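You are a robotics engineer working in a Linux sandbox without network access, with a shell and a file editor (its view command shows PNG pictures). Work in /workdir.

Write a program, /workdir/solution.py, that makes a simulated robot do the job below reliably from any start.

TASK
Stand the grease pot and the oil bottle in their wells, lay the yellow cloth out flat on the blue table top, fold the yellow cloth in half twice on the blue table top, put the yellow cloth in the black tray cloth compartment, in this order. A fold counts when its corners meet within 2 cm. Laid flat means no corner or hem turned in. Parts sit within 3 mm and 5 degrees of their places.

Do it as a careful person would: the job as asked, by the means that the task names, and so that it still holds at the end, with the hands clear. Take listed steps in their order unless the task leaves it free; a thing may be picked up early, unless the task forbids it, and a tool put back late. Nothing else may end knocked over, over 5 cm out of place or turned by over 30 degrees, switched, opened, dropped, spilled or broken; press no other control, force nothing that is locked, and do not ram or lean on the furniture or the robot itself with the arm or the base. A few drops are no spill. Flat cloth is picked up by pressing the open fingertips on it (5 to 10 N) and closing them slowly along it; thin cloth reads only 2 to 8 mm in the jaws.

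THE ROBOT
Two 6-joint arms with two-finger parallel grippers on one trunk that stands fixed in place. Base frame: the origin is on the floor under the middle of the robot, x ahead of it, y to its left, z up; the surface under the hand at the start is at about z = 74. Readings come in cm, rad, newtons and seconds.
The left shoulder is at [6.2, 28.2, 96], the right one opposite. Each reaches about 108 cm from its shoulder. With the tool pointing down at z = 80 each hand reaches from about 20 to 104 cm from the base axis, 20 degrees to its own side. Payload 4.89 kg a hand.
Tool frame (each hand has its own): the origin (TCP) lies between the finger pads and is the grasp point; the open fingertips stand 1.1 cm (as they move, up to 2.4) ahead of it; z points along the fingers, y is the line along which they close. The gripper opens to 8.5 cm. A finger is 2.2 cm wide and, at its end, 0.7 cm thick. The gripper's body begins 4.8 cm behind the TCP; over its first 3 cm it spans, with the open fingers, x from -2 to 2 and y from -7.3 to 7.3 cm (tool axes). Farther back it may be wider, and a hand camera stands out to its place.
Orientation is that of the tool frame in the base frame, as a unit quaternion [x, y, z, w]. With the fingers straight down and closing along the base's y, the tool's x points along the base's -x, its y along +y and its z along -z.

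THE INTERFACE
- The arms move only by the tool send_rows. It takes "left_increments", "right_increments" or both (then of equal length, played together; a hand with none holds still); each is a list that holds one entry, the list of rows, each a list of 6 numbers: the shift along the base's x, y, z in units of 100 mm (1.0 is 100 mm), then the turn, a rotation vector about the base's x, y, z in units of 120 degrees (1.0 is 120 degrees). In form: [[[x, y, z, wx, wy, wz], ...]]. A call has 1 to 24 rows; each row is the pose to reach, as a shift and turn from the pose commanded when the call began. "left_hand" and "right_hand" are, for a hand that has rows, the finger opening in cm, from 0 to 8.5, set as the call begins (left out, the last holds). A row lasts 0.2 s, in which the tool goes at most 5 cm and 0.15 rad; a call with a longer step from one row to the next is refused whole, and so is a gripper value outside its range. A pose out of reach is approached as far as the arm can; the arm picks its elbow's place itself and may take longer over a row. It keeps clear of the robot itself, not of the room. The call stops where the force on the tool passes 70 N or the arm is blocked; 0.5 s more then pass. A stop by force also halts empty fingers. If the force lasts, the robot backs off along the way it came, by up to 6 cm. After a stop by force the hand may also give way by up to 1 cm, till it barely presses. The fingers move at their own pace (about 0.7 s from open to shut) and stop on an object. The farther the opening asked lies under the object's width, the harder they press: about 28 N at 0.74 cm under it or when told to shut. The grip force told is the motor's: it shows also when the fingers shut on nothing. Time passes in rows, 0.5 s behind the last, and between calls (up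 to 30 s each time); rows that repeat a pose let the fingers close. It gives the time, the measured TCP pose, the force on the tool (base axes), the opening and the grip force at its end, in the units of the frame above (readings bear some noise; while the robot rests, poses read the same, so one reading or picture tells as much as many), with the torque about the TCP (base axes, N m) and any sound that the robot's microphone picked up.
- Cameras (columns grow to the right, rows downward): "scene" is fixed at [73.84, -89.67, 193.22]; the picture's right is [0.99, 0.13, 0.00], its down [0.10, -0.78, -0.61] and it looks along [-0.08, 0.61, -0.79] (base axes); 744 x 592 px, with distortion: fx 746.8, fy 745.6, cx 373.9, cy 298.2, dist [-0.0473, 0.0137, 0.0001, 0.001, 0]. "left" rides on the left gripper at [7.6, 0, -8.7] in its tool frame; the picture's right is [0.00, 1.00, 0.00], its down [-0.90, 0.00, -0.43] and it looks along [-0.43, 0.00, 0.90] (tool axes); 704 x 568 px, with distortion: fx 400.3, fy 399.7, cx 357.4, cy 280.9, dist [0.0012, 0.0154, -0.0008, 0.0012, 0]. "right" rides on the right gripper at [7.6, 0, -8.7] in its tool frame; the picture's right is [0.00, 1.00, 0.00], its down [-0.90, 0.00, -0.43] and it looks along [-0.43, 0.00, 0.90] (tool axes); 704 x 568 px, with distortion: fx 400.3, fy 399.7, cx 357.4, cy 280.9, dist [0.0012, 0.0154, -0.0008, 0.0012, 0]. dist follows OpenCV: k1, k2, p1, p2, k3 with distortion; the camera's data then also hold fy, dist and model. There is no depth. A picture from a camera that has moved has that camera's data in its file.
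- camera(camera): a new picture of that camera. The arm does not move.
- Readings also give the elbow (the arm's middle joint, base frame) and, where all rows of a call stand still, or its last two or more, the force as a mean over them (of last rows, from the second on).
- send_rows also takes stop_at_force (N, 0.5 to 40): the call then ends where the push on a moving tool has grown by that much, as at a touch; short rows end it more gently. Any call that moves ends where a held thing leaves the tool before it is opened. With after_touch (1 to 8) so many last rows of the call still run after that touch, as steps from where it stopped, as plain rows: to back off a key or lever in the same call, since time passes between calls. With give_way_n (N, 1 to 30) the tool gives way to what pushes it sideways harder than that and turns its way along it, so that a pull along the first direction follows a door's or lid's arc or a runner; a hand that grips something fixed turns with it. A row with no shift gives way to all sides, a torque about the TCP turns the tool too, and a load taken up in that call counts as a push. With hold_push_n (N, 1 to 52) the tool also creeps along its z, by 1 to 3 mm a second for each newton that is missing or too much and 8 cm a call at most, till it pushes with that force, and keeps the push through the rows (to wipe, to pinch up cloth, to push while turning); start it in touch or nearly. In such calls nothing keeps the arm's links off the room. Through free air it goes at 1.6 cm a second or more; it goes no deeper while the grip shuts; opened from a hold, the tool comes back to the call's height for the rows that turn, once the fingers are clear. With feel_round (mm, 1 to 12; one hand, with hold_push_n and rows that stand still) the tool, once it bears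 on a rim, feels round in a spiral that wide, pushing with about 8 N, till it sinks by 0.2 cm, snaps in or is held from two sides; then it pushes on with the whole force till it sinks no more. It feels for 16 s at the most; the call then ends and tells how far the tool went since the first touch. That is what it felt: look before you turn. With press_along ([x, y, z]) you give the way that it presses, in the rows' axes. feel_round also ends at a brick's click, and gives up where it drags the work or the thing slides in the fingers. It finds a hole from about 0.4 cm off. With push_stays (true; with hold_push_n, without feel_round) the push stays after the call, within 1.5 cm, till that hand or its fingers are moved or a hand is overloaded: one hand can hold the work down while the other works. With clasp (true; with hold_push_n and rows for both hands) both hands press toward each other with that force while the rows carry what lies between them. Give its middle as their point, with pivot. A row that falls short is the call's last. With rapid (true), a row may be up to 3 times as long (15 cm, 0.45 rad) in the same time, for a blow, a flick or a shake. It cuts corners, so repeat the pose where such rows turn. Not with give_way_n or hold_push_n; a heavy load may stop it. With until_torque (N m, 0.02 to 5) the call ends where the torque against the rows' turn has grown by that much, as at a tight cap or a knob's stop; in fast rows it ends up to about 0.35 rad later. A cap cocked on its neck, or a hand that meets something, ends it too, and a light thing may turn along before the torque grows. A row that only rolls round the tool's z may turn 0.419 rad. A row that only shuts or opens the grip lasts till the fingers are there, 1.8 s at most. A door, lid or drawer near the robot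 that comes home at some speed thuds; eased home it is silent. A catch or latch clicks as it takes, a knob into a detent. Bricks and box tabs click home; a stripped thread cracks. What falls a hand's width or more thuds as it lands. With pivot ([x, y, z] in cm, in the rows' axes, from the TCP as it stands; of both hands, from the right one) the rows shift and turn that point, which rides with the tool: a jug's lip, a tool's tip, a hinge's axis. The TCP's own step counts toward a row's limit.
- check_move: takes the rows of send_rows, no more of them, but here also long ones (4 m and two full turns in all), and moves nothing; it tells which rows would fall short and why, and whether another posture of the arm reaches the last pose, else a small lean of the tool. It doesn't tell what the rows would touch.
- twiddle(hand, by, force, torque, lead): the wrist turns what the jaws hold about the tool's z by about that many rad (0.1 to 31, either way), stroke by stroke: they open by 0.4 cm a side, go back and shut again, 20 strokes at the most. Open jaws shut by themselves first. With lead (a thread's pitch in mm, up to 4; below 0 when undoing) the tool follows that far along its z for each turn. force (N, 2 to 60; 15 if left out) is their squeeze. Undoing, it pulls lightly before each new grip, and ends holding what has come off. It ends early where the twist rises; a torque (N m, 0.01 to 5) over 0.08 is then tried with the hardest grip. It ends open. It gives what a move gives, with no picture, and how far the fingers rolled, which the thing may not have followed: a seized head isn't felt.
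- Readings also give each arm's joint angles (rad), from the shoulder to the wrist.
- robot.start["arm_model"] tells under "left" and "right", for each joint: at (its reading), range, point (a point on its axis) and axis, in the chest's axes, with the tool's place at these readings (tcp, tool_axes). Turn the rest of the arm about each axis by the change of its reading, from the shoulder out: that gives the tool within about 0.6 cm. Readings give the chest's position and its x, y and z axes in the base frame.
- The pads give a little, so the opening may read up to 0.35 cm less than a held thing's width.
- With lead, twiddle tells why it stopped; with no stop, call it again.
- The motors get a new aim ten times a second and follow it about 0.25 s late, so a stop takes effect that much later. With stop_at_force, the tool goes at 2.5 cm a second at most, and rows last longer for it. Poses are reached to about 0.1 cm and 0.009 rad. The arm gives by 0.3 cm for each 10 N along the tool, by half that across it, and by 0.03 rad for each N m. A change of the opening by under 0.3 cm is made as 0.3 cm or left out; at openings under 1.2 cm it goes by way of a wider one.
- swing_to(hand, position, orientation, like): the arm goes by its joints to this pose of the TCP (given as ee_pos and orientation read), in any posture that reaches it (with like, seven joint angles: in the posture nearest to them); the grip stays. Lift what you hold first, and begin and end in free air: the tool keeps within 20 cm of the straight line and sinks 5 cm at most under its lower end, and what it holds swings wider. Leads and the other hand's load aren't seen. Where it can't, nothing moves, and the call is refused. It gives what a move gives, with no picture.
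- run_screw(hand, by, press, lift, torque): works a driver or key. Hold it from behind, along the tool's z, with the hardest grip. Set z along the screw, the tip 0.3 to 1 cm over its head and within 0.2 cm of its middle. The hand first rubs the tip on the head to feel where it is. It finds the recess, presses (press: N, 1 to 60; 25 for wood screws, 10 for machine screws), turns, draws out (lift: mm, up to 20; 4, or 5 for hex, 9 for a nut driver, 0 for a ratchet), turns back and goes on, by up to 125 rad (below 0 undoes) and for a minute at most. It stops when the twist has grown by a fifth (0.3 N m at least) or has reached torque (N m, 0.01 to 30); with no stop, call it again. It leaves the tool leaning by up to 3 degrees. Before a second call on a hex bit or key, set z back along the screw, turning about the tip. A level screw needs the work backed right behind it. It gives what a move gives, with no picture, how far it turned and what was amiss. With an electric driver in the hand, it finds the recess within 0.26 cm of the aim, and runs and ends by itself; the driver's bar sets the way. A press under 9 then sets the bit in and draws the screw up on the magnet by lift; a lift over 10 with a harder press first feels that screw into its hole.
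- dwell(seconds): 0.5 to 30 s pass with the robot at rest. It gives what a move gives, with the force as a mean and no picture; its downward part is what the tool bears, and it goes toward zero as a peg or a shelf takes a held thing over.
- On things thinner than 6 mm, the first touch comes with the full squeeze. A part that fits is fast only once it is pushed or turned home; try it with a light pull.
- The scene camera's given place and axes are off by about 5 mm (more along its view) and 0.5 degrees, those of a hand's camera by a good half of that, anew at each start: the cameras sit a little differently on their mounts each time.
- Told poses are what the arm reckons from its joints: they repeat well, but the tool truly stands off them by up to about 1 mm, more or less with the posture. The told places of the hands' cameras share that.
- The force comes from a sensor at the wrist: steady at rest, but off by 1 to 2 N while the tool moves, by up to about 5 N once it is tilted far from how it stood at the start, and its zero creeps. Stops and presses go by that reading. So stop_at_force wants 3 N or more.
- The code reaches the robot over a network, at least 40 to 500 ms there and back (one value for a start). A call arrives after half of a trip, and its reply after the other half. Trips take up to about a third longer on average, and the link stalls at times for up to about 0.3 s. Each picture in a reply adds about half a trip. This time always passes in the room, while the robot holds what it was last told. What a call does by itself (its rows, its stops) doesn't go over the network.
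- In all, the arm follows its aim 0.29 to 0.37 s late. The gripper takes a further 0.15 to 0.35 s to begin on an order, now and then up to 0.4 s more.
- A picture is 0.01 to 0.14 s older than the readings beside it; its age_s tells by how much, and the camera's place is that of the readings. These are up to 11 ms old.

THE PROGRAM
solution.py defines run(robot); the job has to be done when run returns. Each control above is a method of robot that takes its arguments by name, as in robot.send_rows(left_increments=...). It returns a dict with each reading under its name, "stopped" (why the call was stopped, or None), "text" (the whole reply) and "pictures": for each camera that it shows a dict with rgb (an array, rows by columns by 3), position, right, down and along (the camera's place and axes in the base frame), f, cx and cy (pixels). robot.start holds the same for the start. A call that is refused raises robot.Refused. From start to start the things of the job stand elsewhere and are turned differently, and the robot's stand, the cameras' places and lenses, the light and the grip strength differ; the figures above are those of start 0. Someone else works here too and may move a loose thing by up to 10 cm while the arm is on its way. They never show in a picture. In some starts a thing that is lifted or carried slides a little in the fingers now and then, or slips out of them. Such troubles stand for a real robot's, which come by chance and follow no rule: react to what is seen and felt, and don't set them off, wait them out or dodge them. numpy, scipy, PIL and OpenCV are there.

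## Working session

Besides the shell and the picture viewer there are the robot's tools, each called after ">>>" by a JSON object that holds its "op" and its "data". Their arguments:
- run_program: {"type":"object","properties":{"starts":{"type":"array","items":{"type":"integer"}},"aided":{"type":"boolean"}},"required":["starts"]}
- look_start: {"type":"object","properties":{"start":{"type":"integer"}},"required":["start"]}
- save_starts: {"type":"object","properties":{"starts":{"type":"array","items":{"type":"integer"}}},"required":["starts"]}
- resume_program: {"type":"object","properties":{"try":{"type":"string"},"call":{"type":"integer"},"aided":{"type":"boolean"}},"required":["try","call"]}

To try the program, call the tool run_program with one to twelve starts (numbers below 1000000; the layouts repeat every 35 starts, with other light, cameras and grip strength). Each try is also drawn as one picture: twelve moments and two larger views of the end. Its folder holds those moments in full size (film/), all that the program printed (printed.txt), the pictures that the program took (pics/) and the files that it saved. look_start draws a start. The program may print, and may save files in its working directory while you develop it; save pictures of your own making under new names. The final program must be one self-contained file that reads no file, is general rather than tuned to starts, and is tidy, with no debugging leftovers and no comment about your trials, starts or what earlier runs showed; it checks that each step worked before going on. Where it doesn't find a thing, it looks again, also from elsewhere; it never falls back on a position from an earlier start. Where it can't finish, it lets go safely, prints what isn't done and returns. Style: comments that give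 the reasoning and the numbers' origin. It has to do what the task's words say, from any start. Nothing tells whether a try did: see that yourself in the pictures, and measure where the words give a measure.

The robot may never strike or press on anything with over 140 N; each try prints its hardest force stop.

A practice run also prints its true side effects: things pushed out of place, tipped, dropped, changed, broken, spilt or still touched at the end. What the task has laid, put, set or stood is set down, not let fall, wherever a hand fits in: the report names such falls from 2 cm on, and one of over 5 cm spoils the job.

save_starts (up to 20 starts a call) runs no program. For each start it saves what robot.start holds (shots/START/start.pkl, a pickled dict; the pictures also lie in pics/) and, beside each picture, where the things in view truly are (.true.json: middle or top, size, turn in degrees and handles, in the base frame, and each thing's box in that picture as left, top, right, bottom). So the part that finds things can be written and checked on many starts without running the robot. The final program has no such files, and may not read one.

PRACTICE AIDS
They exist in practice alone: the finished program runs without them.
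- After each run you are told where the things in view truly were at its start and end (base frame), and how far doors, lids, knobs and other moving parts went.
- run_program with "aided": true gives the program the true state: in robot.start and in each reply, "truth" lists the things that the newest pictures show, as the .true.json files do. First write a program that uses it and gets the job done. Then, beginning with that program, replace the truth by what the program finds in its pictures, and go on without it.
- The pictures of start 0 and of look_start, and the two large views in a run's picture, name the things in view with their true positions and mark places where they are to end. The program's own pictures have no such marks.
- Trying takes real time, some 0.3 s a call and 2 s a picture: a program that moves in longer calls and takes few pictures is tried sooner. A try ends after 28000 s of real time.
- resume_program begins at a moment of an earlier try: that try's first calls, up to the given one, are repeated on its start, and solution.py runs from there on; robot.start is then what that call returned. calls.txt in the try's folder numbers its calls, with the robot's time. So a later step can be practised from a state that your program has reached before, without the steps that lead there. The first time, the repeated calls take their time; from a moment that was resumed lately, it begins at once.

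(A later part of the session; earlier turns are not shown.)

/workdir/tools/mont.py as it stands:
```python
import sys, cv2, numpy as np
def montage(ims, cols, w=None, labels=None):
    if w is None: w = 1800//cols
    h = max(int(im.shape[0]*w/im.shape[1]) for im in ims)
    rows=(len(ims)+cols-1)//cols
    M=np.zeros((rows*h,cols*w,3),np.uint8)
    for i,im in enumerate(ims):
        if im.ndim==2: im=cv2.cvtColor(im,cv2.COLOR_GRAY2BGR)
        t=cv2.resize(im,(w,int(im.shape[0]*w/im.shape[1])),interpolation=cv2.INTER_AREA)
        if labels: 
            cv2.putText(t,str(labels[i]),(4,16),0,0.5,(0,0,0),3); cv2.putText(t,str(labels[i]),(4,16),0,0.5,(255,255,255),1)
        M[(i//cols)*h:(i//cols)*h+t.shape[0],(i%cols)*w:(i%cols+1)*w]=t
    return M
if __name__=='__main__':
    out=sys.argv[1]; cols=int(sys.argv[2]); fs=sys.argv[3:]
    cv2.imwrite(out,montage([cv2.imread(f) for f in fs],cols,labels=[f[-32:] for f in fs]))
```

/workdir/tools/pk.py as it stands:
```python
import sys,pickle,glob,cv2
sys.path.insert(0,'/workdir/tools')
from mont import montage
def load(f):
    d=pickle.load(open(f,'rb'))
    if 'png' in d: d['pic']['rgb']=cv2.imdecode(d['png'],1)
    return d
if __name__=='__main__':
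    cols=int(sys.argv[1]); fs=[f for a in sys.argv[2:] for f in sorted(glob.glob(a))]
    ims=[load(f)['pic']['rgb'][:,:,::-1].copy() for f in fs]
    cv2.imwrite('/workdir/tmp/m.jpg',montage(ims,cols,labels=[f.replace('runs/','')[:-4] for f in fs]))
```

```bash
cd /workdir; cat dev/dbg.py dev/t_flat.py dev/r2.py; cat dev/x_more.py dev/x_new.py dev/x_vis.py
```

```text
# ---- development only -------------------------------------------------------
import os, pickle, time
_T0 = time.time(); _N = [0]; TRUTH = {}; DEV = {}
def START(): return int(os.getcwd().split('start')[-1].split('_')[0])
def _remember(reply):
    for t in reply.get('truth') or []: TRUTH[t['name']] = t
def cloth_truth():
    c = TRUTH.get('yellow cloth')
    return None if c is None else (c['own_corners'], c['lies_open'], c['top_z'])
def corner_gaps():
    c = np.array(TRUTH['yellow cloth']['own_corners'])
    return {f'{i}{j}': round(dist(c[i], c[j]), 1) for i in range(4) for j in range(i + 1, 4)}
_LOG = open('log.txt', 'w')
def log(*a): print(*a, file=_LOG, flush=True)
_print = print
def print(*a, **k):
    if 'file' not in k: _print(*a, file=_LOG, flush=True)
    _print(*a, **k)
_send, _picture = Body.send, Body.picture
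def send(self, rows, jaws=None, **options):
    _send(self, rows, jaws, **options)
    L = self.readings; _N[0] += 1
    s = ' | '.join(f"{h[0]} {np.round(self.at(h), 2).tolist()} F{L[h+'_contact_force']} g{L[h+'_finger_gap']}/{L[h+'_grasp_force']}" for h in rows)
    log(f"   #{_N[0]} [{time.time()-_T0:5.0f}] t={L['time_s']} n={len(next(iter(rows.values())))} {jaws or ''} {options or ''} {s}", (L['stopped'] or '')[:110])
    extra = [l for l in L['text'].split('\n') if not l.startswith(('time_s', 'left_', 'right_', 'chest', 'left joints', 'right joints', 'truth')) and l.strip() and l != L['stopped']]
    extra = [l for l in extra if not l.startswith('stops so far')]
    if extra: log('      TEXT:', ' / '.join(extra)[:500])
def picture(self, camera, tag=''):
    r = self.robot.camera(camera=camera); _N[0] += 1
    TRUTH.pop('yellow cloth', None); _remember(r)
    P = r['pictures'][camera]
    rec = dict(pic={k: v for k, v in P.items() if k != 'rgb'}, png=cv2.imencode('.png', np.asarray(P['rgb'], np.uint8))[1], truth=r.get('truth'), reply={k: v for k, v in self.readings.items() if k not in ('pictures', 'truth', 'text')})
    if 'bench' in DEV and camera in HANDS: rec['mount'] = DEV['bench'].mounts[camera]; rec['bench'] = dict(low=DEV['bench'].low, high=DEV['bench'].high, tray=DEV['bench'].tray and vars(DEV['bench'].tray))
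    if not tag:
        import inspect
        tag = '-'.join(f.function for f in inspect.stack()[1:5] if f.function not in ('shoot', 'look', 'view', 'run', '<module>', '<dictcomp>', '<listcomp>'))
    pickle.dump(rec, open(f'p{_N[0]:03d}_{camera}_{tag}.pkl', 'wb'))
    log(f'   #{_N[0]} PIC {camera} {tag}', cloth_truth() or '')
    return P
Body.send, Body.picture = send, picture
def nearest_own(xy):
    c = cloth_truth()
    if c is None: return None
    d = [dist(p[:2], xy) for p in c[0]]; k = int(np.argmin(d))
    return f'{k}:{d[k]:.1f}'
def restore(robot, run):
    "the bench as it was in an earlier try"
    import glob
    body = Body(robot); body.readings = robot.dwell(seconds=0.5); bench = Bench(body); DEV['bench'] = bench
    for h in HANDS:
        d = pickle.load(open(sorted(glob.glob(f'/workdir/runs/{run}/p*_{h}_*.pkl'))[-1], 'rb')); bench.mounts[h] = d['mount']
    bench.low, bench.high = d['bench']['low'], d['bench']['high']; bench.tray = Tray(d['bench']['tray']['origin'], d['bench']['tray']['turn'])
    for p in PARTS: bench.posts[p.name] = (bench.tray.point(p.well), p.width / 2, TRAY_FLOOR + p.height)
    return bench
def stage(f, *a):
    try: return f(*a)
    except Exception:
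        import traceback; log(traceback.format_exc()); print('EXC', traceback.format_exc()[-90:])
def own_offsets(quad):
    "true corners against the fitted quadrangle: distance and height"
    c = np.array(cloth_truth()[0]); out = []
    for q in quad:
        k = int(np.argmin(np.linalg.norm(c[:, :2] - q, axis=1))); out.append(f'{k}:{dist(c[k, :2], q):.1f}/{c[k, 2] - 74.1:.1f}')
    return ' '.join(out)
def stage(f, *a):
    try: return f(*a)
    except Exception:
        import traceback; log(traceback.format_exc()); print('EXC', traceback.format_exc()[-90:])
def run(robot):
    bench = Bench(Body(robot)); DEV['bench'] = bench
    bench.calibrate()
    for part in PARTS: stage(stand_in_well, bench, part)
    log('PARTS DONE')
    stage(lay_flat, bench, (bench.low + bench.high) / 2 + [-5, -3])
def stroke(bench, cloth, start, end, push=3, pin_at=None):
    body = bench.body; way = unit(end - start); best = None
    for hand, ht, pin_back, pin_side in itertools.product(HANDS, (-1, 0, 1), (18, 24), (0, -6, 6)):
        pin = start - pin_back * way + pin_side * left_of(way)
        if cloth.depth_of(pin) < 2: continue
        yaw = closing_along(way, ht * np.pi); o = other(hand)
        ways = {hand: [on_table(hand, start, yaw), on_table(hand, end, yaw)], o: [on_table(o, pin, -SIDE[o] * 1.0)] * 2}
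        if passable(bench, ways):
            cost = sum(np.linalg.norm(p[4:]) for w in ways.values() for p in w) * 10 + abs(pin_side) / 6 - min(clearance(ways['left'][0], ways['right'][0]), 8) / 4
            if best is None or cost < best[0]: best = cost, ways
    ways = best[1]
    bench.travel({h: raised(w[0], 6) for h, w in ways.items()}, dict.fromkeys(HANDS, 1.3))
    press_on(body, {h: w[0] for h, w in ways.items()}, 1.3, push)
    body.move({h: body.at(h) + (w[1] - w[0]) for h, w in ways.items()}, speed=0.7, hold_push_n=push)
    body.move({h: raised(body.at(h), 6) for h in HANDS})
def see(bench, near):
    cloth = find_cloth(bench, near); q, missing, dents = quadrangle(cloth)
    print(round(cloth.area), missing.round(1), own_offsets(q))
    return cloth, q, missing
def run(robot):
    bench = restore(robot, f'026_start{START()}')
    cloth, q, missing = see(bench, np.array([56, bench.tray.origin[1] - 33]))
    for k in np.argsort(-missing)[:2]:
        if missing[k] < 1.1: continue
        way = unit(q[k] - cloth.middle)
        stroke(bench, cloth, q[k] - 7 * way, q[k] + 1.5 * way)
        cloth, q2, m2 = see(bench, cloth.middle)
        if m2[np.argmin(np.linalg.norm(q2 - q[k], axis=1))] > 1.1:
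            # drag the folded tip inwards
            hand = bench.nearer(q[k]); p = on_table(hand, q[k] - 3.0 * way, closing_along(left_of(way), 0))
            bench.travel({hand: raised(p, 6)}, {hand: 1.3}); press_on(bench.body, {hand: p}, 1.3, 4)
            bench.body.move({hand: bench.body.at(hand) + [*(-4 * way), 0, 0, 0, 0]}, speed=0.7, hold_push_n=4)
            bench.body.move({hand: raised(bench.body.at(hand), 6)}); print('inwards')
            cloth, q2, m2 = see(bench, cloth.middle)
        q = np.array([q2[np.argmin(np.linalg.norm(q2 - c, axis=1))] for c in q])
def fold1(b, W):
    gap, side = 3.5, 4.5
    N, F = frame(); c = own()[:, :2]; ORDER[:] = (N[0], F[0], F[1], N[1])
    M = [(c[a] + c[f]) / 2 for a, f in zip(N, F)]; e = unit(M[0] - M[1]); n = -left_of(e)
    G = {h: pose(m - SIDE[h] * side * e, Z, closing(n, -SIDE[h] * 1.57)) for h, m in zip(HANDS, M)}
    gather(b, G, gap, 6, 0)
    drape(b, {h: G[h][:2] + 7 * n for h in HANDS}, n, 15.7 - gap / 2, 0.7, 1.5)
    put(b, {h: n for h in HANDS}, 1.4)
    look(b, 'right', (58, W), 'fold1', z=98, multi=False)
    c = own(); log('FOLD1', [(c[a] - c[f]).round(1).tolist() for a, f in zip(N, F)])
    c = own()[:, :2]; b.move({'right': PARK['right']})
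    return (c[N[0]] + c[F[0]]) / 2, (c[N[1]] + c[F[1]]) / 2
def fold2(b, A, B, off=7.5, pre=4.0, shift=-0.4, push=7, lean=0.6):
    d = unit(A - B); f = -left_of(d); gap = 8; c = own()[:, :2]
    G = {'left': pose((A + B) / 2 + off * f + shift * d, Z, closing(d, 0))}
    gather(b, G, gap, push, 1.3, shut=False, last=gap - pre)
    b.move({'left': raised(b.at('left'), 1.5)}); b.set_jaws({'left': gap})
    b.move({'left': raised(G['left'], -1 - short(gap))}, speed=0.5, stop_at_force=4); b.stay(['left'], 2, hold_push_n=push)
    for g in np.linspace(gap, 1.5, 6)[1:]: b.stay(['left'], 2, {'left': g}, hold_push_n=push)
    b.set_jaws({'left': 0}); b.picture('left', 'pinched2')
    log('PULLED IN', off, [round(float((own()[k, :2] - c[k]) @ d), 1) for k in ORDER], b.gap('left'))
    E = G['left'][:2] + 4 * d; depth = (gap + pre) / 2 - 0.3
    drape(b, {'left': E}, d, 15.7 - depth, lean, 1.6)
    put(b, {'left': d * 1.3}, 1.8)
    look(b, 'left', E - 6 * d, 'packet', z=98, multi=False); stack('fold2', ORDER); log('TOP', TRUTH['yellow cloth']['top_z'])
    return d, f
def scoop(b, h, inner, outer, yaw, share, floor=Z, thick=0.45, push=6, last=1.6):
    "share: how much of the closing the outer finger does"
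    u = unit(outer - inner); gap = dist(inner, outer); tilt = lambda g: min(thick / g, 0.25)
    p = pose((inner + outer) / 2 + short(gap) * tilt(gap) * -u, floor - short(gap), yaw, -tilt(gap) * u)
    b.move({h: raised(p, 9)}, jaws={h: gap}); b.move({h: raised(p, 2.2)})
    b.move({h: raised(p, -1)}, speed=0.5, stop_at_force=4); b.stay([h], 2, hold_push_n=push)
    log('SCOOP moment', b.readings[h + '_moment'], 'z', round(b.at(h)[2] + short(gap) - floor, 2))
    for g in np.linspace(gap, last, int(np.ceil((gap - last) / 0.8)) + 1)[1:]:
        now = b.at(h); goal = pose((inner + outer) / 2 + (gap - g) * (0.5 - share) * u, now[2], yaw, -tilt(g) * u)
        b.send({h: [b.row(now, q) for q in between(now, goal, 2)]}, {h: g}, hold_push_n=push)
    b.set_jaws({h: 0}); log('SCOOPED', b.gap(h), b.readings[h + '_grasp_force'])
def touch(b, h, p, force=4, above=2.0):
    b.move({h: raised(p, above)}); b.move({h: raised(p, -1)}, speed=0.5, stop_at_force=force)
def wedge(b, edge, d, lean=0.85, gap=3.0, depth=4.0, pin_at=6.5, pin_gap=5.0, pics=True, lift=0.0):
    "edge: middle of the nose's end, d: outwards"
    P = pose(edge - pin_at * d, Z - short(pin_gap), closing(left_of(d), heading(d)), 0.3 * d)
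    def G(inside, z):  # lower finger's outer tip edge
        r = gap / 2 + 0.7; s = short(gap)
        return pose(edge - (inside + r * np.cos(lean) + s * np.sin(lean)) * d, z + r * np.sin(lean) - s * np.cos(lean), closing(d, 0), -lean * d)
    b.move({'right': raised(P, 12), 'left': G(-3, Z + 8)}, jaws={'right': pin_gap, 'left': gap})
    touch(b, 'right', P, 5, 3.0)
    touch(b, 'left', G(-1.5, Z), 3, 1.0); z = b.at('left')[2] - G(-1.5, 0)[2]; log('WEDGE z', round(z, 2), b.force('left'), b.force('right'))
    z += 0.15
    b.move({'left': G(-1.5, z)}); b.follow({'left': [G(depth / 2, z), G(depth, z + lift)]}, speed=0.5)
    if pics: b.picture('right', 'wedged'); b.picture('left', 'wedgedL'); stack('wedged', ORDER)
    b.move({'left': G(depth, z + lift) + [*(d * gap / 2 * np.cos(lean) * 0), 0, 0, 0, 0]}, jaws={'left': 1.5}); b.set_jaws({'left': 0}); log('WEDGED', b.gap('left'), b.readings['left_grasp_force'])
    if pics: b.picture('right', 'regrip')
    b.move({'right': raised(b.at('right'), 8)}); b.move({'right': PARK['right']})
def to_tray(b, d, depth, lean=0.7, height=1.5):
    comp = table() + [-12.8, 23.5]; L = 15.7 - depth; p = b.at('left')
    b.follow({'left': [pose(p[:2] - 1.5 * d, p[2] + 4, p[3], p[4:]), pose(p[:2] - 6 * d, Z + L, p[3], 0.3 * p[4:]), pose(p[:2] - 6 * d, Z + L + 5, p[3])]}, speed=1.5)
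    drape(b, {'left': comp + (L - 7.8 + 0.5) * d}, d, L, lean, height, floor=Z + 0.4, run=3, over=5, tag='3')
    b.picture('left', 'down'); stack('down', ORDER)
    p = b.at('left'); b.set_jaws({'left': 2.5}); back = np.r_[d * np.sin(lean), np.cos(lean), 0, 0, 0]
    b.follow({'left': [p + [*(1.5 * d), 0.5, 0, 0, 0], p + [*(1.5 * d), 0.5, 0, 0, 0] + 5 * back, raised(p + 7 * back, 5)]}, speed=1)
    look(b, 'left', comp, 'end', z=98, multi=False); stack('end', ORDER); log('TOP', TRUTH['yellow cloth']['top_z'], 'MARGIN', (own()[:, 1].min() - comp[1] + 10.3).round(1))
def drape(b, E, d, L, lean, height, floor=Z, run=7, tag='', over=2.5):
    P = {h: b.at(h) for h in E}; f = left_of(d); base = {h: (P[h][4:] @ f) * f for h in E}
    def at(back, z, l): return {h: pose(E[h] - back * d, floor + z, P[h][3], base[h] - l * d) for h in E}
    b.move({h: pose(P[h][:2], Z + L + over, P[h][3], base[h]) for h in E}, speed=1.5)
    b.move(at(L + run, L + over, 0), speed=2); b.stay(list(E), 3)
    if tag: b.picture(list(E)[0], 'hang' + tag); stack('hang' + tag, ORDER)
    Q = [at(L + run - 2, L - 0.3, 0), at(L + run * 0.2, L - 2.5, 0.1 * lean), at(0.4 * L, 0.45 * L, 0.7 * lean), at(1.5, height + 1.2, lean), at(0, height, lean)]
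    b.follow({h: [q[h] for q in Q] for h in E}, speed=1.5)
def fold2two(b, A, B, gap, pre, shift=-0.3, push=7, lean=0.6, offs=(2.5, 13.0), tilt=0.25):
    d = unit(A - B); f = -left_of(d); c = own()[:, :2]; m = (A + B) / 2 + shift * d
    G = {'left': pose(m + offs[0] * f, Z + 0.2, closing(d, 0), tilt * f), 'right': pose(m + offs[1] * f, Z + 0.2, closing(d, np.pi), -tilt * f)}
    b.move({'left': raised(G['left'], 12) + [-10, 0, 0, 0, 0, 0], 'right': raised(G['right'], 12) + [5, -10, 0, 0, 0, 0]})
    if pre:
        gather(b, G, gap, push, 1.3, shut=False, last=gap - pre)
        b.move({h: raised(b.at(h), 1.5) for h in G}); b.set_jaws({h: gap for h in G})
    gather(b, G, gap, push, 1.3)
    b.picture('left', 'pinched2')
    log('PULLED IN', gap, pre, [round(float((own()[k, :2] - c[k]) @ d), 1) for k in ORDER], b.gap('left'), b.gap('right'))
    E = {h: G[h][:2] + 4 * d for h in G}; depth = (gap + pre) / 2 - 0.3
    drape(b, E, d, 15.7 - depth, lean, 1.6, tag='2')
    put(b, {h: d * 1.3 for h in G}, 1.8)
    b.move({'left': b.at('left') + [-10, 0, 5, 0, 0, 0], 'right': b.at('right') + [3, -20, 5, 0, 0, 0]})
    look(b, 'left', m + 7.5 * f - 2 * d, 'packet', z=98, multi=False); stack('fold2', ORDER); log('TOP', TRUTH['yellow cloth']['top_z'])
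    return d, f
def wedge(b, edge, d, lean=0.85, gap=3.0, depth=3.6, pin_at=6.0, n=12, wig=0.9):
    pin_gap = 5.0; f = left_of(d)
    P = pose(edge - pin_at * d, Z - short(pin_gap), closing(f, heading(d)), 0.3 * d)
    def G(inside, z, aside=0.0):  # lower finger's outer tip edge
        r = gap / 2 + 0.7; s = short(gap)
        return pose(edge + aside * f - (inside + r * np.cos(lean) + s * np.sin(lean)) * d, z + r * np.sin(lean) - s * np.cos(lean), closing(d, 0), -lean * d)
    b.move({'right': raised(P, 12), 'left': G(-4, Z + 8)}, jaws={'right': pin_gap, 'left': gap})
    touch(b, 'right', P, 4, 3.0); b.stay(['right'], 2, hold_push_n=4, push_stays=True)
    touch(b, 'left', G(-2, Z), 3, 1.0); z = b.at('left')[2] - G(-2, 0)[2] + 0.05
    b.move({'left': G(-2, z)}); b.picture('left', 'before')
    b.follow({'left': [G(-0.7 + (depth + 0.7) * i / n, z, wig * (-1)**i * (0 < i < n)) for i in range(n + 1)]}, speed=0.5)
    b.picture('left', 'wedged')
    b.set_jaws({'left': 1.5}); b.set_jaws({'left': 0}); log('WEDGED', b.gap('left'), b.readings['left_grasp_force'])
    b.move({'right': raised(b.at('right'), 8)}); b.picture('right', 'regrip'); stack('regrip', ORDER); b.move({'right': PARK['right']})
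    return depth
def drag_in(b, d, depth, mid, lean=0.7, height=1.5):
    comp = table() + [-12.8, 23.5]; L = 15.7 - depth; p = b.at('left'); Y = np.array([0, 1.0]); yaw = closing(Y, p[3])
    wall = comp[1] - 10.3; x = comp[0]
    Q = [pose(p[:2] + 0.3 * d, p[2] + 1.5, p[3], p[4:]), pose(p[:2] + 3 * d, Z + 5, p[3], p[4:]), pose((x, wall - 4), Z + 5, yaw, -0.85 * Y),
         pose((x, wall + L - 1), Z + 5, yaw, -0.85 * Y), pose((x, wall + L + 1.0), Z + 4.5, yaw, -0.8 * Y), pose((x, wall + L + 2.4), Z + 0.4 + height, yaw, -lean * Y)]
    b.follow({'left': Q[:3]}, speed=1); b.picture('left', 'dragged'); stack('dragged', ORDER)
    b.follow({'left': Q[3:]}, speed=1); d = Y
    b.picture('left', 'down'); stack('down', ORDER)
    p = b.at('left'); b.set_jaws({'left': 2.5}); back = np.r_[d * np.sin(lean), np.cos(lean), 0, 0, 0]
    b.follow({'left': [p + [*(1.5 * d), 0.5, 0, 0, 0], p + [*(1.5 * d), 0.5, 0, 0, 0] + 5 * back, raised(p + 7 * back, 5)]}, speed=1)
    look(b, 'left', comp, 'end', z=98, multi=False); stack('end', ORDER); log('TOP', TRUTH['yellow cloth']['top_z'], 'MARGIN', (own()[:, 1].min() - comp[1] + 10.3).round(1))
def fold1(b, W, x_mid):
    gap, side = 3.5, 4.5
    N, F = frame(); c = own()[:, :2]; ORDER[:] = (N[0], F[0], F[1], N[1])
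    M = [(c[a] + c[f]) / 2 for a, f in zip(N, F)]; e = unit(M[0] - M[1]); n = -left_of(e)
    G = {h: pose(m - SIDE[h] * side * e, Z, closing(n, -SIDE[h] * 1.57)) for h, m in zip(HANDS, M)}
    gather(b, G, gap, 6, 0)
    by = x_mid + 6.2 - (M[0][0] + M[1][0]) / 2
    drape(b, {h: G[h][:2] + by * n for h in HANDS}, n, 15.7 - gap / 2, 0.7, 1.5)
    put(b, {h: n for h in HANDS}, 1.4)
    look(b, 'right', (x_mid, W), 'fold1', z=98, multi=False)
    c = own(); log('FOLD1', [(c[a] - c[f]).round(1).tolist() for a, f in zip(N, F)], c[:, 0].mean().round(1))
    c = own()[:, :2]; b.move({'right': PARK['right']})
    return (c[N[0]] + c[F[0]]) / 2, (c[N[1]] + c[F[1]]) / 2
class Shot:
    def __init__(self, picture):
        self.rgb = np.asarray(picture["rgb"], np.uint8)
        self.axes = np.array([picture["right"], picture["down"], picture["along"]], float)
        self.place = np.array(picture["position"], float)
        self.lens = np.array([[picture["f"], 0, picture["cx"]], [0, picture["fy"], picture["cy"]], [0, 0, 1]])
        self.distortion = np.array(picture["dist"], float)
        self.hue, self.colour, self.light = cv2.split(cv2.cvtColor(cv2.GaussianBlur(self.rgb, (0, 0), 0.8).astype(np.float32) / 255, cv2.COLOR_RGB2HSV))
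    def on_level(self, pixels, z):
        flat = cv2.undistortPoints(np.asarray(pixels, float).reshape(-1, 1, 2), self.lens, self.distortion)[:, 0]
        rays = np.column_stack([flat, np.ones(len(flat))]) @ self.axes
        return (self.place + rays * ((z - self.place[2]) / rays[:, 2:]))[:, :2]
def outline(P, near, z=74.5):
    s = Shot(P); m = ((s.hue > 33) & (s.hue < 68) & (s.colour > 0.33) & (s.light > 0.15)).astype(np.uint8)
    cs = [s.on_level(c[:, 0], z) for c in cv2.findContours(m, cv2.RETR_EXTERNAL, cv2.CHAIN_APPROX_NONE)[0] if cv2.contourArea(c) > 3000]
    return min(cs, key=lambda c: dist(c.mean(0), near))
def edge_point(o, centre, n):
    r = o - centre; k = np.abs(r @ left_of(n)) < 1.5
    return centre + n * (r[k] @ n).max()
```

```bash
cd /workdir; cat dev/x_common.py; cat tools/off.py tools/seq.py; ls runs
```

```text
Z = 74.0
PARK = {'left': pose((35, 42), 105, 0.3), 'right': pose((35, -42), 105, -0.3)}
X = np.array([1.0, 0])
def own():
    return np.array(TRUTH['yellow cloth']['own_corners'])
def look(b, h, xy, tag, z=108, multi=True):
    o = 'left' if h == 'right' else 'right'
    offs = [(0, 0), (0, -12), (0, 12), (-12, 0)] if multi else [(0, 0)]
    for k, (dx, dy) in enumerate(offs):
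        b.move({h: within_reach(h, pose((xy[0] + 2 + dx, xy[1] + dy), z, 0, (-0.2 - dx / 60, 0))), o: PARK[o]}, jaws={h: OPEN})
        b.picture(h, tag + str(k))
def pinch(b, G, gap=3.0, push=6, pics=False, mode=0):
    b.move({h: raised(p, 12) for h, p in G.items()}, jaws={h: gap for h in G})
    for h in G: b.picture(h, 'hover')
    b.move({h: raised(p, 1.0) for h, p in G.items()})
    b.move({h: raised(p, -1) for h, p in G.items()}, speed=0.5, stop_at_force=4)
    if len(G) > 1: b.stay(list(G), 2, hold_push_n=push)
    if mode == 0:
        b.stay(list(G), 3, {h: 0 for h in G}, hold_push_n=push)
    elif mode == 1:
        b.stay(list(G), 3, {h: 1.3 for h in G}, hold_push_n=push)
        b.stay(list(G), 1, {h: 0 for h in G})
    else:
        b.stay(list(G), 1, {h: 0 for h in G})
    log('  pinch', mode, [(b.gap(h), b.readings[h + '_grasp_force'], b.force(h)[2]) for h in G], b.readings['time_s'])
    if pics:
        for h in G: b.picture(h, 'pinched')
def closing(v, prefer):
    "yaw at which the jaws close along v, nearest to prefer"
    return prefer + wrap(heading(v) - np.pi / 2 - prefer, np.pi)
def spread(b, P, C, bulk, W, x_end, mode=0, drag=38, lean=0.3, height=1.0, press=False, flap=0, gap=3.0):
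    "P: two points, C: their inward directions"
    best = None
    for order in ((0, 1), (1, 0)):
        e = unit(P[order[0]] - P[order[1]]); th = wrap(np.pi / 2 - heading(e))
        n = left_of(e) * np.sign(left_of(e) @ (bulk - P[0]))
        for flips in itertools.product((-1, 0, 1), repeat=2):
            G = {}; Y = {}; cost = abs(th); ok = True
            for h, k, f in zip(HANDS, order, flips):
                y0 = closing(C[k], 0) + f * np.pi
                G[h] = within_reach(h, pose(P[k], Z, y0), along=towards(y0), most=0.5)
                Y[h] = y0 + wrap(heading(n) - heading(C[k])) + th
                a = Arm(h, G[h]); a2 = Arm(h, pose((x_end, W + SIDE[h] * 14), Z, Y[h]))
                ok &= a.fits and abs(Y[h] - a2.bearing) < 2.8
                cost += 0.3 * abs(y0 - a.bearing) + 0.5 * abs(Y[h] + SIDE[h] * 1.57) + 3 * np.linalg.norm(G[h][4:])
            if ok and clearance(G['left'], G['right']) > 1.5 and (best is None or cost < best[0]): best = cost, G, Y, th
    cost, G, Y, th = best
    pinch(b, G, gap=gap, mode=mode)
    L, R = b.at('left'), b.at('right')
    d = dist(L[:2], R[:2]); mid = (L[:2] + R[:2]) / 2
    def both(x, z, w, lean=0.0):
        return {h: within_reach(h, pose((x, W + SIDE[h] * w / 2), z, Y[h], (lean, 0)), along=X) for h in HANDS}
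    xs = x_end + drag
    path = {h: [] for h in HANDS}
    for t in np.linspace(0, 1, 9)[1:]:
        s = np.clip((t - 0.25) / 0.75, 0, 1)
        m = mid + s * (np.array([xs - 8, W]) - mid); e = towards(np.pi / 2 - th * (1 - s))
        for h in HANDS:
            path[h].append(within_reach(h, pose(m + SIDE[h] * e * (d - 2 * min(1, 4 * t)) / 2, Z + 36 * min(1, t * 1.6), G[h][3] + s * (Y[h] - G[h][3]))))
    b.follow(path, speed=3)
    b.move(both(xs - 8, Z + 36, 44), speed=0.5, stop_at_force=4)
    w = dist(b.at('left')[:2], b.at('right')[:2]); log('  TAUT', round(w, 1), round(d, 1), [b.gap(h) for h in HANDS])
    b.picture('scene', 'taut')
    w -= 0.8
    b.move(both(xs, Z + 33, w), speed=2)
    Q = [both(xs - 5, Z + 27, w, 0.1), both(x_end + 6, Z + 4, w, lean), both(x_end, Z + height, w, lean)]
    if flap: Q = Q[:1] + [both(x_end + 2, Z + flap + 3, w, 0), both(x_end - 1, Z + flap + 0.7, w - 0.5, -0.3), both(x_end, Z + 0.5 * flap + 0.4, w - 1.0, -0.3), both(x_end + 0.3, Z + 0.25, w - 1.2, 0)]
    b.follow({h: [p[h] for p in Q] for h in HANDS}, speed=2.5)
    if flap: b.stay(HANDS, 2, hold_push_n=3)
    R = {h: b.at(h) for h in HANDS}
    b.set_jaws({h: gap for h in HANDS})
    b.move({h: raised(R[h], 6) for h in HANDS}); b.picture('right', 'released'); log('REL', own().tolist())
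    if press:
        b.move({h: pose(R[h][:2], Z + 3, R[h][3]) for h in HANDS}, jaws={h: 0 for h in HANDS})
        b.move({h: pose(R[h][:2], Z - 0.5, R[h][3]) for h in HANDS}, speed=0.5, stop_at_force=4)
        b.move({h: raised(R[h], 6) for h in HANDS}); b.picture('right', 'pressed'); log('PRESSED', own().tolist())
    b.move({h: raised(R[h], 15) for h in HANDS})
    return w
def table():
    return np.array(TRUTH['black tray']['centre'][:2]) + [16, -23.5] if 'black tray' in TRUTH else np.array(TRUTH['blue table top']['top'][:2])
def tips(idx):
    "for corners idx: height and how far each is short of the place where the flat cloth would have it"
    c = own(); out = []
    for k in idx:
        nb = [j for j in ((k + 1) % 4, (k + 3) % 4) if j not in idx][0]
        out.append((round(c[k, 2] - 74.1, 1), round(dist(c[k, :2], c[nb, :2]), 1)))
    return out, round(dist(c[idx[0], :2], c[idx[1], :2]), 1), TRUTH['yellow cloth']['lies_open']
def relay(b, W, x_end, far=True, gap=2.2, depth=1.7, side=1.4, height=1.0, lean=0.3, slack=0.8, iron=0):
    c = own(); order = np.argsort(c[:, 0]); idx = list(order[2:] if far else order[:2])
    idx.sort(key=lambda k: -c[k, 1]); m = c[:, :2].mean(0)
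    e = unit(c[idx[0], :2] - c[idx[1], :2]); n = left_of(e) * np.sign(left_of(e) @ (m - c[idx[0], :2]))
    G = {}
    for h, k in zip(HANDS, idx):
        y = closing(n, -SIDE[h] * 1.57)
        G[h] = pose(c[k, :2] - SIDE[h] * side * e + (depth - gap / 2) * n, Z, y)
    pinch(b, G, gap=gap, mode=2, push=5)
    d = dist(G['left'][:2], G['right'][:2])
    def both(x, z, w, lean=0.0):
        return {h: within_reach(h, pose((x, W + SIDE[h] * w / 2), z, -SIDE[h] * 1.57, (lean, 0)), along=X) for h in HANDS}
    w = d - slack; xs = x_end + 38; x0 = G['left'][0]
    Q = [both(x0 + n[0] * 3, Z + 8, w), both(x0 + n[0] * 8, Z + 25, w), both(xs - 3, Z + 35, w), both(xs, Z + 33, w)]
    b.follow({h: [p[h] for p in Q] for h in HANDS}, speed=3)
    Q = [both(xs - 5, Z + 27, w, 0.15), both(x_end + 6, Z + 3 + height, w, lean), both(x_end, Z + height, w, lean)]
    if flap: Q = Q[:1] + [both(x_end + 2, Z + flap + 3, w, 0), both(x_end - 1, Z + flap + 0.7, w - 0.5, -0.3), both(x_end, Z + 0.5 * flap + 0.4, w - 1.0, -0.3), both(x_end + 0.3, Z + 0.25, w - 1.2, 0)]
    b.follow({h: [p[h] for p in Q] for h in HANDS}, speed=2.5)
    if flap: b.stay(HANDS, 2, hold_push_n=3)
    b.picture('right', 'held'); print('  held', tips(idx))
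    P = {h: b.at(h) for h in HANDS}
    b.set_jaws({h: 2.0 for h in HANDS})
    b.follow({h: [P[h] + [-3, 0, 0.7, 0, 0, 0], P[h] + [-3, 0, 5, 0, 0, 0], pose(P[h][:2] + [2, 0], Z + 7, P[h][3])] for h in HANDS}, speed=2)
    for h in HANDS: b.picture(h, 'released')
    print('  released', tips(idx))
    c = own()
    if iron:
        b.set_jaws({h: 0 for h in HANDS})
        paths = {}
        for h, k in zip(HANDS, idx):
            q = c[k, :2]; y = -SIDE[h] * 1.57
            if iron == 1:   # level stroke outwards, just over the cloth
                a = q + [4, -SIDE[h] * 0.9]; z = q + [-2.5, -SIDE[h] * 0.9]
                paths[h] = [pose(a, Z + 3, y), pose(a, Z + 0.35, y), pose(z, Z + 0.35, y), pose(z, Z + 4, y)]
            elif iron == 2:  # slanting down onto the tip
                a = q + [2.5, -SIDE[h] * 0.9]; z = q + [-0.4, -SIDE[h] * 0.9]
                paths[h] = [pose(a, Z + 3, y), pose(a, Z + 1.4, y), pose(z + [0.4, 0], Z + 0.5, y), pose(z, Z + 0.0, y), pose(z, Z + 0.0, y), pose(z, Z + 4, y)]
            else:  # diagonal stroke, the hands pull against each other
                a = q + [3, -SIDE[h] * 7]; z = q + [-1.2, SIDE[h] * 1.5]
                paths[h] = [pose(a, Z + 3, y), pose(a, Z + 0.3, y), pose(z, Z + 0.3, y), pose(z, Z + 4, y)]
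        b.move({h: p[0] for h, p in paths.items()})
        b.follow({h: p[1:] for h, p in paths.items()}, speed=0.7)
        b.move({h: pose(c[k, :2], Z + 7, -SIDE[h] * 1.57) for h, k in zip(HANDS, idx)}, jaws={h: 3 for h in HANDS})
        for h in HANDS: b.picture(h, 'ironed')
        print('  ironed', iron, tips(idx), 'shift', np.round((own() - c)[[k for k in range(4) if k not in idx], 0], 1))
def first_lay(b, r=1.2, **k):
    tab = table(); W = tab[1] - 10; x_end = 46
    c = own(); m = np.array(TRUTH['yellow cloth']['centre'][:2])
    C = [unit(m - c[k, :2]) for k in (3, 2)]; P = [c[j, :2] + r * u for j, u in zip((3, 2), C)]
    spread(b, P, C, m, W, x_end, mode=2, **k)
    look(b, 'right', (x_end + 15, W), 'first', multi=False); log('FLAT', TRUTH['yellow cloth']['lies_open'], corner_gaps(), own().tolist())
    return W
def grab(b, G, gap, push=6):
    H = list(G)
    b.move({h: raised(p, 8) for h, p in G.items()}, jaws={h: gap for h in G})
    b.move({h: raised(p, 1.5) for h, p in G.items()})
    b.move({h: raised(p, -1) for h, p in G.items()}, speed=0.5, stop_at_force=4)
    b.stay(H, 2, hold_push_n=push)
    b.stay(H, 1, {h: 0 for h in H})
    log('GRAB', [(b.gap(h), b.readings[h + '_grasp_force']) for h in H])
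    return all(b.gap(h) > 0.08 for h in H)
def state(b, h, tag, xy=None):
    if xy is not None: look(b, h, xy, tag, z=98, multi=False)
    else: b.picture(h, tag)
    log('STATE', tag, corner_gaps(), own().tolist(), TRUTH['yellow cloth']['top_z'])
def put(b, n, opening=2.0, rise=0.7):
    H = list(n); P = {h: b.at(h) for h in H}
    b.set_jaws({h: opening for h in H})
    b.follow({h: [P[h] + [*(3.5 * n[h]), rise, 0, 0, 0], P[h] + [*(4 * n[h]), 8, 0, 0, 0]] for h in H}, speed=2)
def run(robot):
    try: main(robot)
    except Exception:
        import traceback; log(traceback.format_exc()); print('EXC', traceback.format_exc()[-120:])
def frame():
    c = own()[:, :2]; o = np.argsort(c[:, 0])
    return sorted(o[:2], key=lambda k: -c[k, 1]), sorted(o[2:], key=lambda k: -c[k, 1])
def drape(b, E, d, L, lean, height, floor=Z, run=7, tag='', over=2.5):
    "E: hand -> end place; the cloth hangs L under the tips"
    P = {h: b.at(h) for h in E}
    def at(back, z, l): return {h: pose(E[h] - back * d, floor + z, P[h][3], -l * d) for h in E}
    b.move({h: pose(P[h][:2], Z + L + over, P[h][3]) for h in E}, speed=1.5)
    b.move(at(L + run, L + over, 0), speed=2); b.stay(list(E), 3)
    if tag: b.picture(list(E)[0], 'hang' + tag); stack('hang' + tag, ORDER)
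    Q = [at(L + run - 2, L - 0.3, 0), at(L + run * 0.2, L - 2.5, 0.1 * lean), at(0.4 * L, 0.45 * L, 0.7 * lean), at(1.5, height + 1.2, lean), at(0, height, lean)]
    b.follow({h: [q[h] for q in Q] for h in E}, speed=1.5)

def sides():
    c = own(); D = lambda i, j: round(dist(c[i, :2], c[j, :2]), 1)
    return TRUTH['yellow cloth']['lies_open'], [D(0, 1), D(1, 2), D(2, 3), D(3, 0)], [D(0, 2), D(1, 3)], (c[:, 2] - 74.1).round(1).tolist()
def stack(tag, order):
    c = own(); m = c.mean(0); xy = max(dist(p[:2], q[:2]) for p in c for q in c)
    log('STACK', tag, '3d', max(corner_gaps().values()), 'xy', round(xy, 1), [(c[k] - [m[0], m[1], 74.1]).round(1).tolist() for k in order])
def short(gap): return 5.7 - np.sqrt(5.7**2 - max(gap / 2 - 0.5, 0)**2)
def gather(b, G, gap, push=6, step=1.0, anchor=None, top=1.5, shut=True, last=1.5):
    "anchor: hand -> direction of the finger that stays"
    H = list(G)
    b.move({h: raised(p, 8) for h, p in G.items()}, jaws={h: gap for h in G})
    b.move({h: raised(p, top - short(gap)) for h, p in G.items()})
    b.move({h: raised(p, -1 - short(gap)) for h, p in G.items()}, speed=0.5, stop_at_force=4)
    b.stay(H, 2, hold_push_n=push)
    if step:
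        n = int(np.ceil((gap - last) / step)); s = (gap - last) / n
        for k in range(n):
            g = gap - (k + 1) * s
            rows = {h: [[*(anchor[h] * s / 20 * t if anchor else (0, 0)), 0, 0, 0, 0] for t in (0.5, 1)] for h in H}
            b.send({h: [list(map(float, r)) for r in R] for h, R in rows.items()}, {h: g for h in H}, hold_push_n=push)
    if not shut: return
    b.stay(H, 1, {h: 0 for h in H})
    log('GATHER', gap, push, step, [(b.gap(h), b.readings[h + '_grasp_force']) for h in H])
def nudge(b, h, at, by, yaw):
    p = pose(at, Z, yaw)
    b.move({h: raised(p, 6)}, jaws={h: 0}); b.move({h: raised(p, 1.8)})
    b.move({h: raised(p, -1)}, speed=0.4, stop_at_force=3)
    b.move({h: b.at(h) + [*by, 0, 0, 0, 0]}, speed=0.4)
    b.move({h: raised(b.at(h), 8)})
ORDER = [0, 1, 2, 3]
def square(b, h, d, kind, tag):
    c = own()[ORDER]; along = c[:, :2] @ d; f = -left_of(d); by = along[3] - along.min()
    if by < 0.5: return
    edge = along.min() + {'fence': -0.15, 'pin': 0.45}[kind]; lean = {'fence': 0.08, 'pin': 0.04}[kind]; gap = by + 2.0
    by = by + {'fence': 0.0, 'pin': -0.45}[kind]
    xy = (edge + gap / 2) * d + ((c[:, :2] @ f).max() + 2.5) * f
    p = pose(xy, c[:, 2].min() - 0.1, closing(d, 0), lean * d)
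    gather(b, {h: p}, gap, 5, 0.6, {h: -d}, top=2.0, shut=False, last=gap - by)
    b.picture(h, 'squaring' + tag); b.move({h: raised(b.at(h), 10)}); b.picture(h, 'squared' + tag); log('SQUARE', kind, round(by, 1)); stack('sq' + tag, ORDER)
"offline: the program's parts, and saved pictures as Shots"
import sys,glob,pickle,os
sys.path.insert(0,'/workdir/tools')
from pk import load
from mont import montage
for _f in ('a_core','b_vision','c_bench','d_parts','e_cloth','f_fold'):
    if os.path.exists(f'/workdir/dev/{_f}.py'): exec(compile(open(f'/workdir/dev/{_f}.py').read(),_f,'exec'))
np.set_printoptions(precision=2,suppress=True,linewidth=200)
class _R: pass
def shot(f,mount=None):
    d=load(f); r=_R(); r.start=d['reply']; b=Body(r); h='left' if '_left_' in os.path.basename(f) else 'right'
    s=Shot(d['pic'],b.at(h),b.gap(h),np.array(d.get('mount',np.zeros(6))) if mount is None else mount); s.hand=h; s.file=f; s.pose=b.at(h)
    s.truth={t['name']:t for t in d.get('truth') or []}
    return s
def shots(g): return [shot(f) for f in sorted(glob.glob(g))]
def runs(n): return sorted(glob.glob(f'/workdir/runs/{n}_*'),key=lambda d:int(d.split('start')[-1].split('_')[0]))
def img(v): return (np.clip(v.rgb[:,:,::-1],0,1)*255*np.where(v.seen,1,0.4)[...,None]).astype(np.uint8).copy()
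def px(v,xy): return tuple(int(round(t)) for t in ((np.asarray(xy)[:2]-v.origin)*v.scale)[::-1])
def show(ims,cols,w=None,labels=None): cv2.imwrite('/workdir/tmp/m.jpg',montage(ims,cols,labels=labels or ['']*len(ims),**({'w':w} if w else {})))
"seq.py COLS WIDTH PATTERN run_start... : top views of the pictures that match, with the true corners"
exec(open('/workdir/tools/off.py').read())
cols,w,pat=int(sys.argv[1]),int(sys.argv[2]),sys.argv[3]; ims=[];lab=[]
for a in sys.argv[4:]:
    a,_,sl=a.partition(':'); fs=sorted(glob.glob(f'/workdir/runs/{a}/p*{pat}*.pkl'))
    if sl: fs=eval(f'fs[{sl}]')
    for f in fs if isinstance(fs,list) else [fs]:
        s=shot(f); t=s.truth.get('yellow cloth')
        if not t: continue
        c=np.array(t['own_corners']); size=float(os.environ.get('SIZE',46))
        v=TopView(s,t['centre'][:2],size,74.15,w/size); im=img(v)
        for k,q in enumerate(c):
            cv2.circle(im,px(v,q),3,(0,0,255),1); cv2.putText(im,f'{k}'+(' %.1f'%(q[2]-74.1) if q[2]>74.25 else ''),px(v,q+[-0.5,0.5,0]),0,0.4,(0,0,200),1)
        ims.append(im); lab.append(a.split('start')[-1]+' '+os.path.basename(f)[:4]+' %.2f'%t['lies_open'])
show(ims,cols,w=w,labels=lab)
002_start1
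004_start0
005_start0
005_start11
005_start19
005_start2
006_start0
006_start19
006_start20
006_start21
006_start26
006_start8
007_start12
007_start17
007_start19
007_start20
007_start33
007_start8
008_start113
008_start148
008_start183
008_start218
008_start253
008_start43
008_start78
008_start8
009_start113
009_start148
009_start183
009_start218
009_start253
009_start288
009_start323
009_start358
009_start393
009_start43
009_start78
009_start8
010_start113
010_start148
010_start183
010_start218
010_start253
010_start43
010_start78
010_start8
011_start113
011_start148
011_start183
011_start218
011_start253
011_start43
011_start78
011_start8
012_start113
012_start148
012_start183
012_start218
012_start253
012_start43
012_start78
012_start8
013_start113
013_start148
013_start183
013_start218
013_start253
013_start43
013_start78
013_start8
014_start113
014_start148
014_start183
014_start218
014_start253
014_start288
014_start323
014_start358
014_start393
014_start43
014_start78
014_start8
015_start113
015_start148
015_start183
015_start218
015_start253
015_start288
015_start323
015_start358
015_start393
015_start43
015_start78
015_start8
016_start113
016_start148
016_start183
016_start218
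016_start253
016_start288
016_start323
016_start358
016_start393
016_start43
016_start78
016_start8
017_start113
017_start148
017_start183
017_start218
017_start253
017_start288
017_start323
017_start358
017_start393
017_start43
017_start78
017_start8
018_start113
018_start148
018_start183
018_start218
018_start253
018_start288
018_start323
018_start358
018_start393
018_start43
018_start78
018_start8
019_start8
020_start8
021_start113
021_start148
021_start183
021_start218
021_start253
021_start288
021_start323
021_start358
021_start393
021_start43
021_start78
021_start8
022_start113
022_start148
022_start183
022_start218
022_start253
022_start288
022_start323
022_start358
022_start393
022_start43
022_start78
022_start8
023_start113
023_start148
023_start183
023_start218
023_start253
023_start288
023_start323
023_start358
023_start393
023_start43
023_start78
023_start8
024_start0
024_start1
024_start12
024_start13
024_start24
024_start25
024_start33
024_start6
024_start7
025_start37
025_start39
025_start40
025_start41
025_start42
025_start49
025_start59
025_start60
025_start61
025_start64
025_start66
025_start68
026_start103
026_start70
026_start71
026_start74
026_start75
026_start76
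026_start77
026_start82
026_start83
026_start94
026_start95
026_start99
027_start82
```

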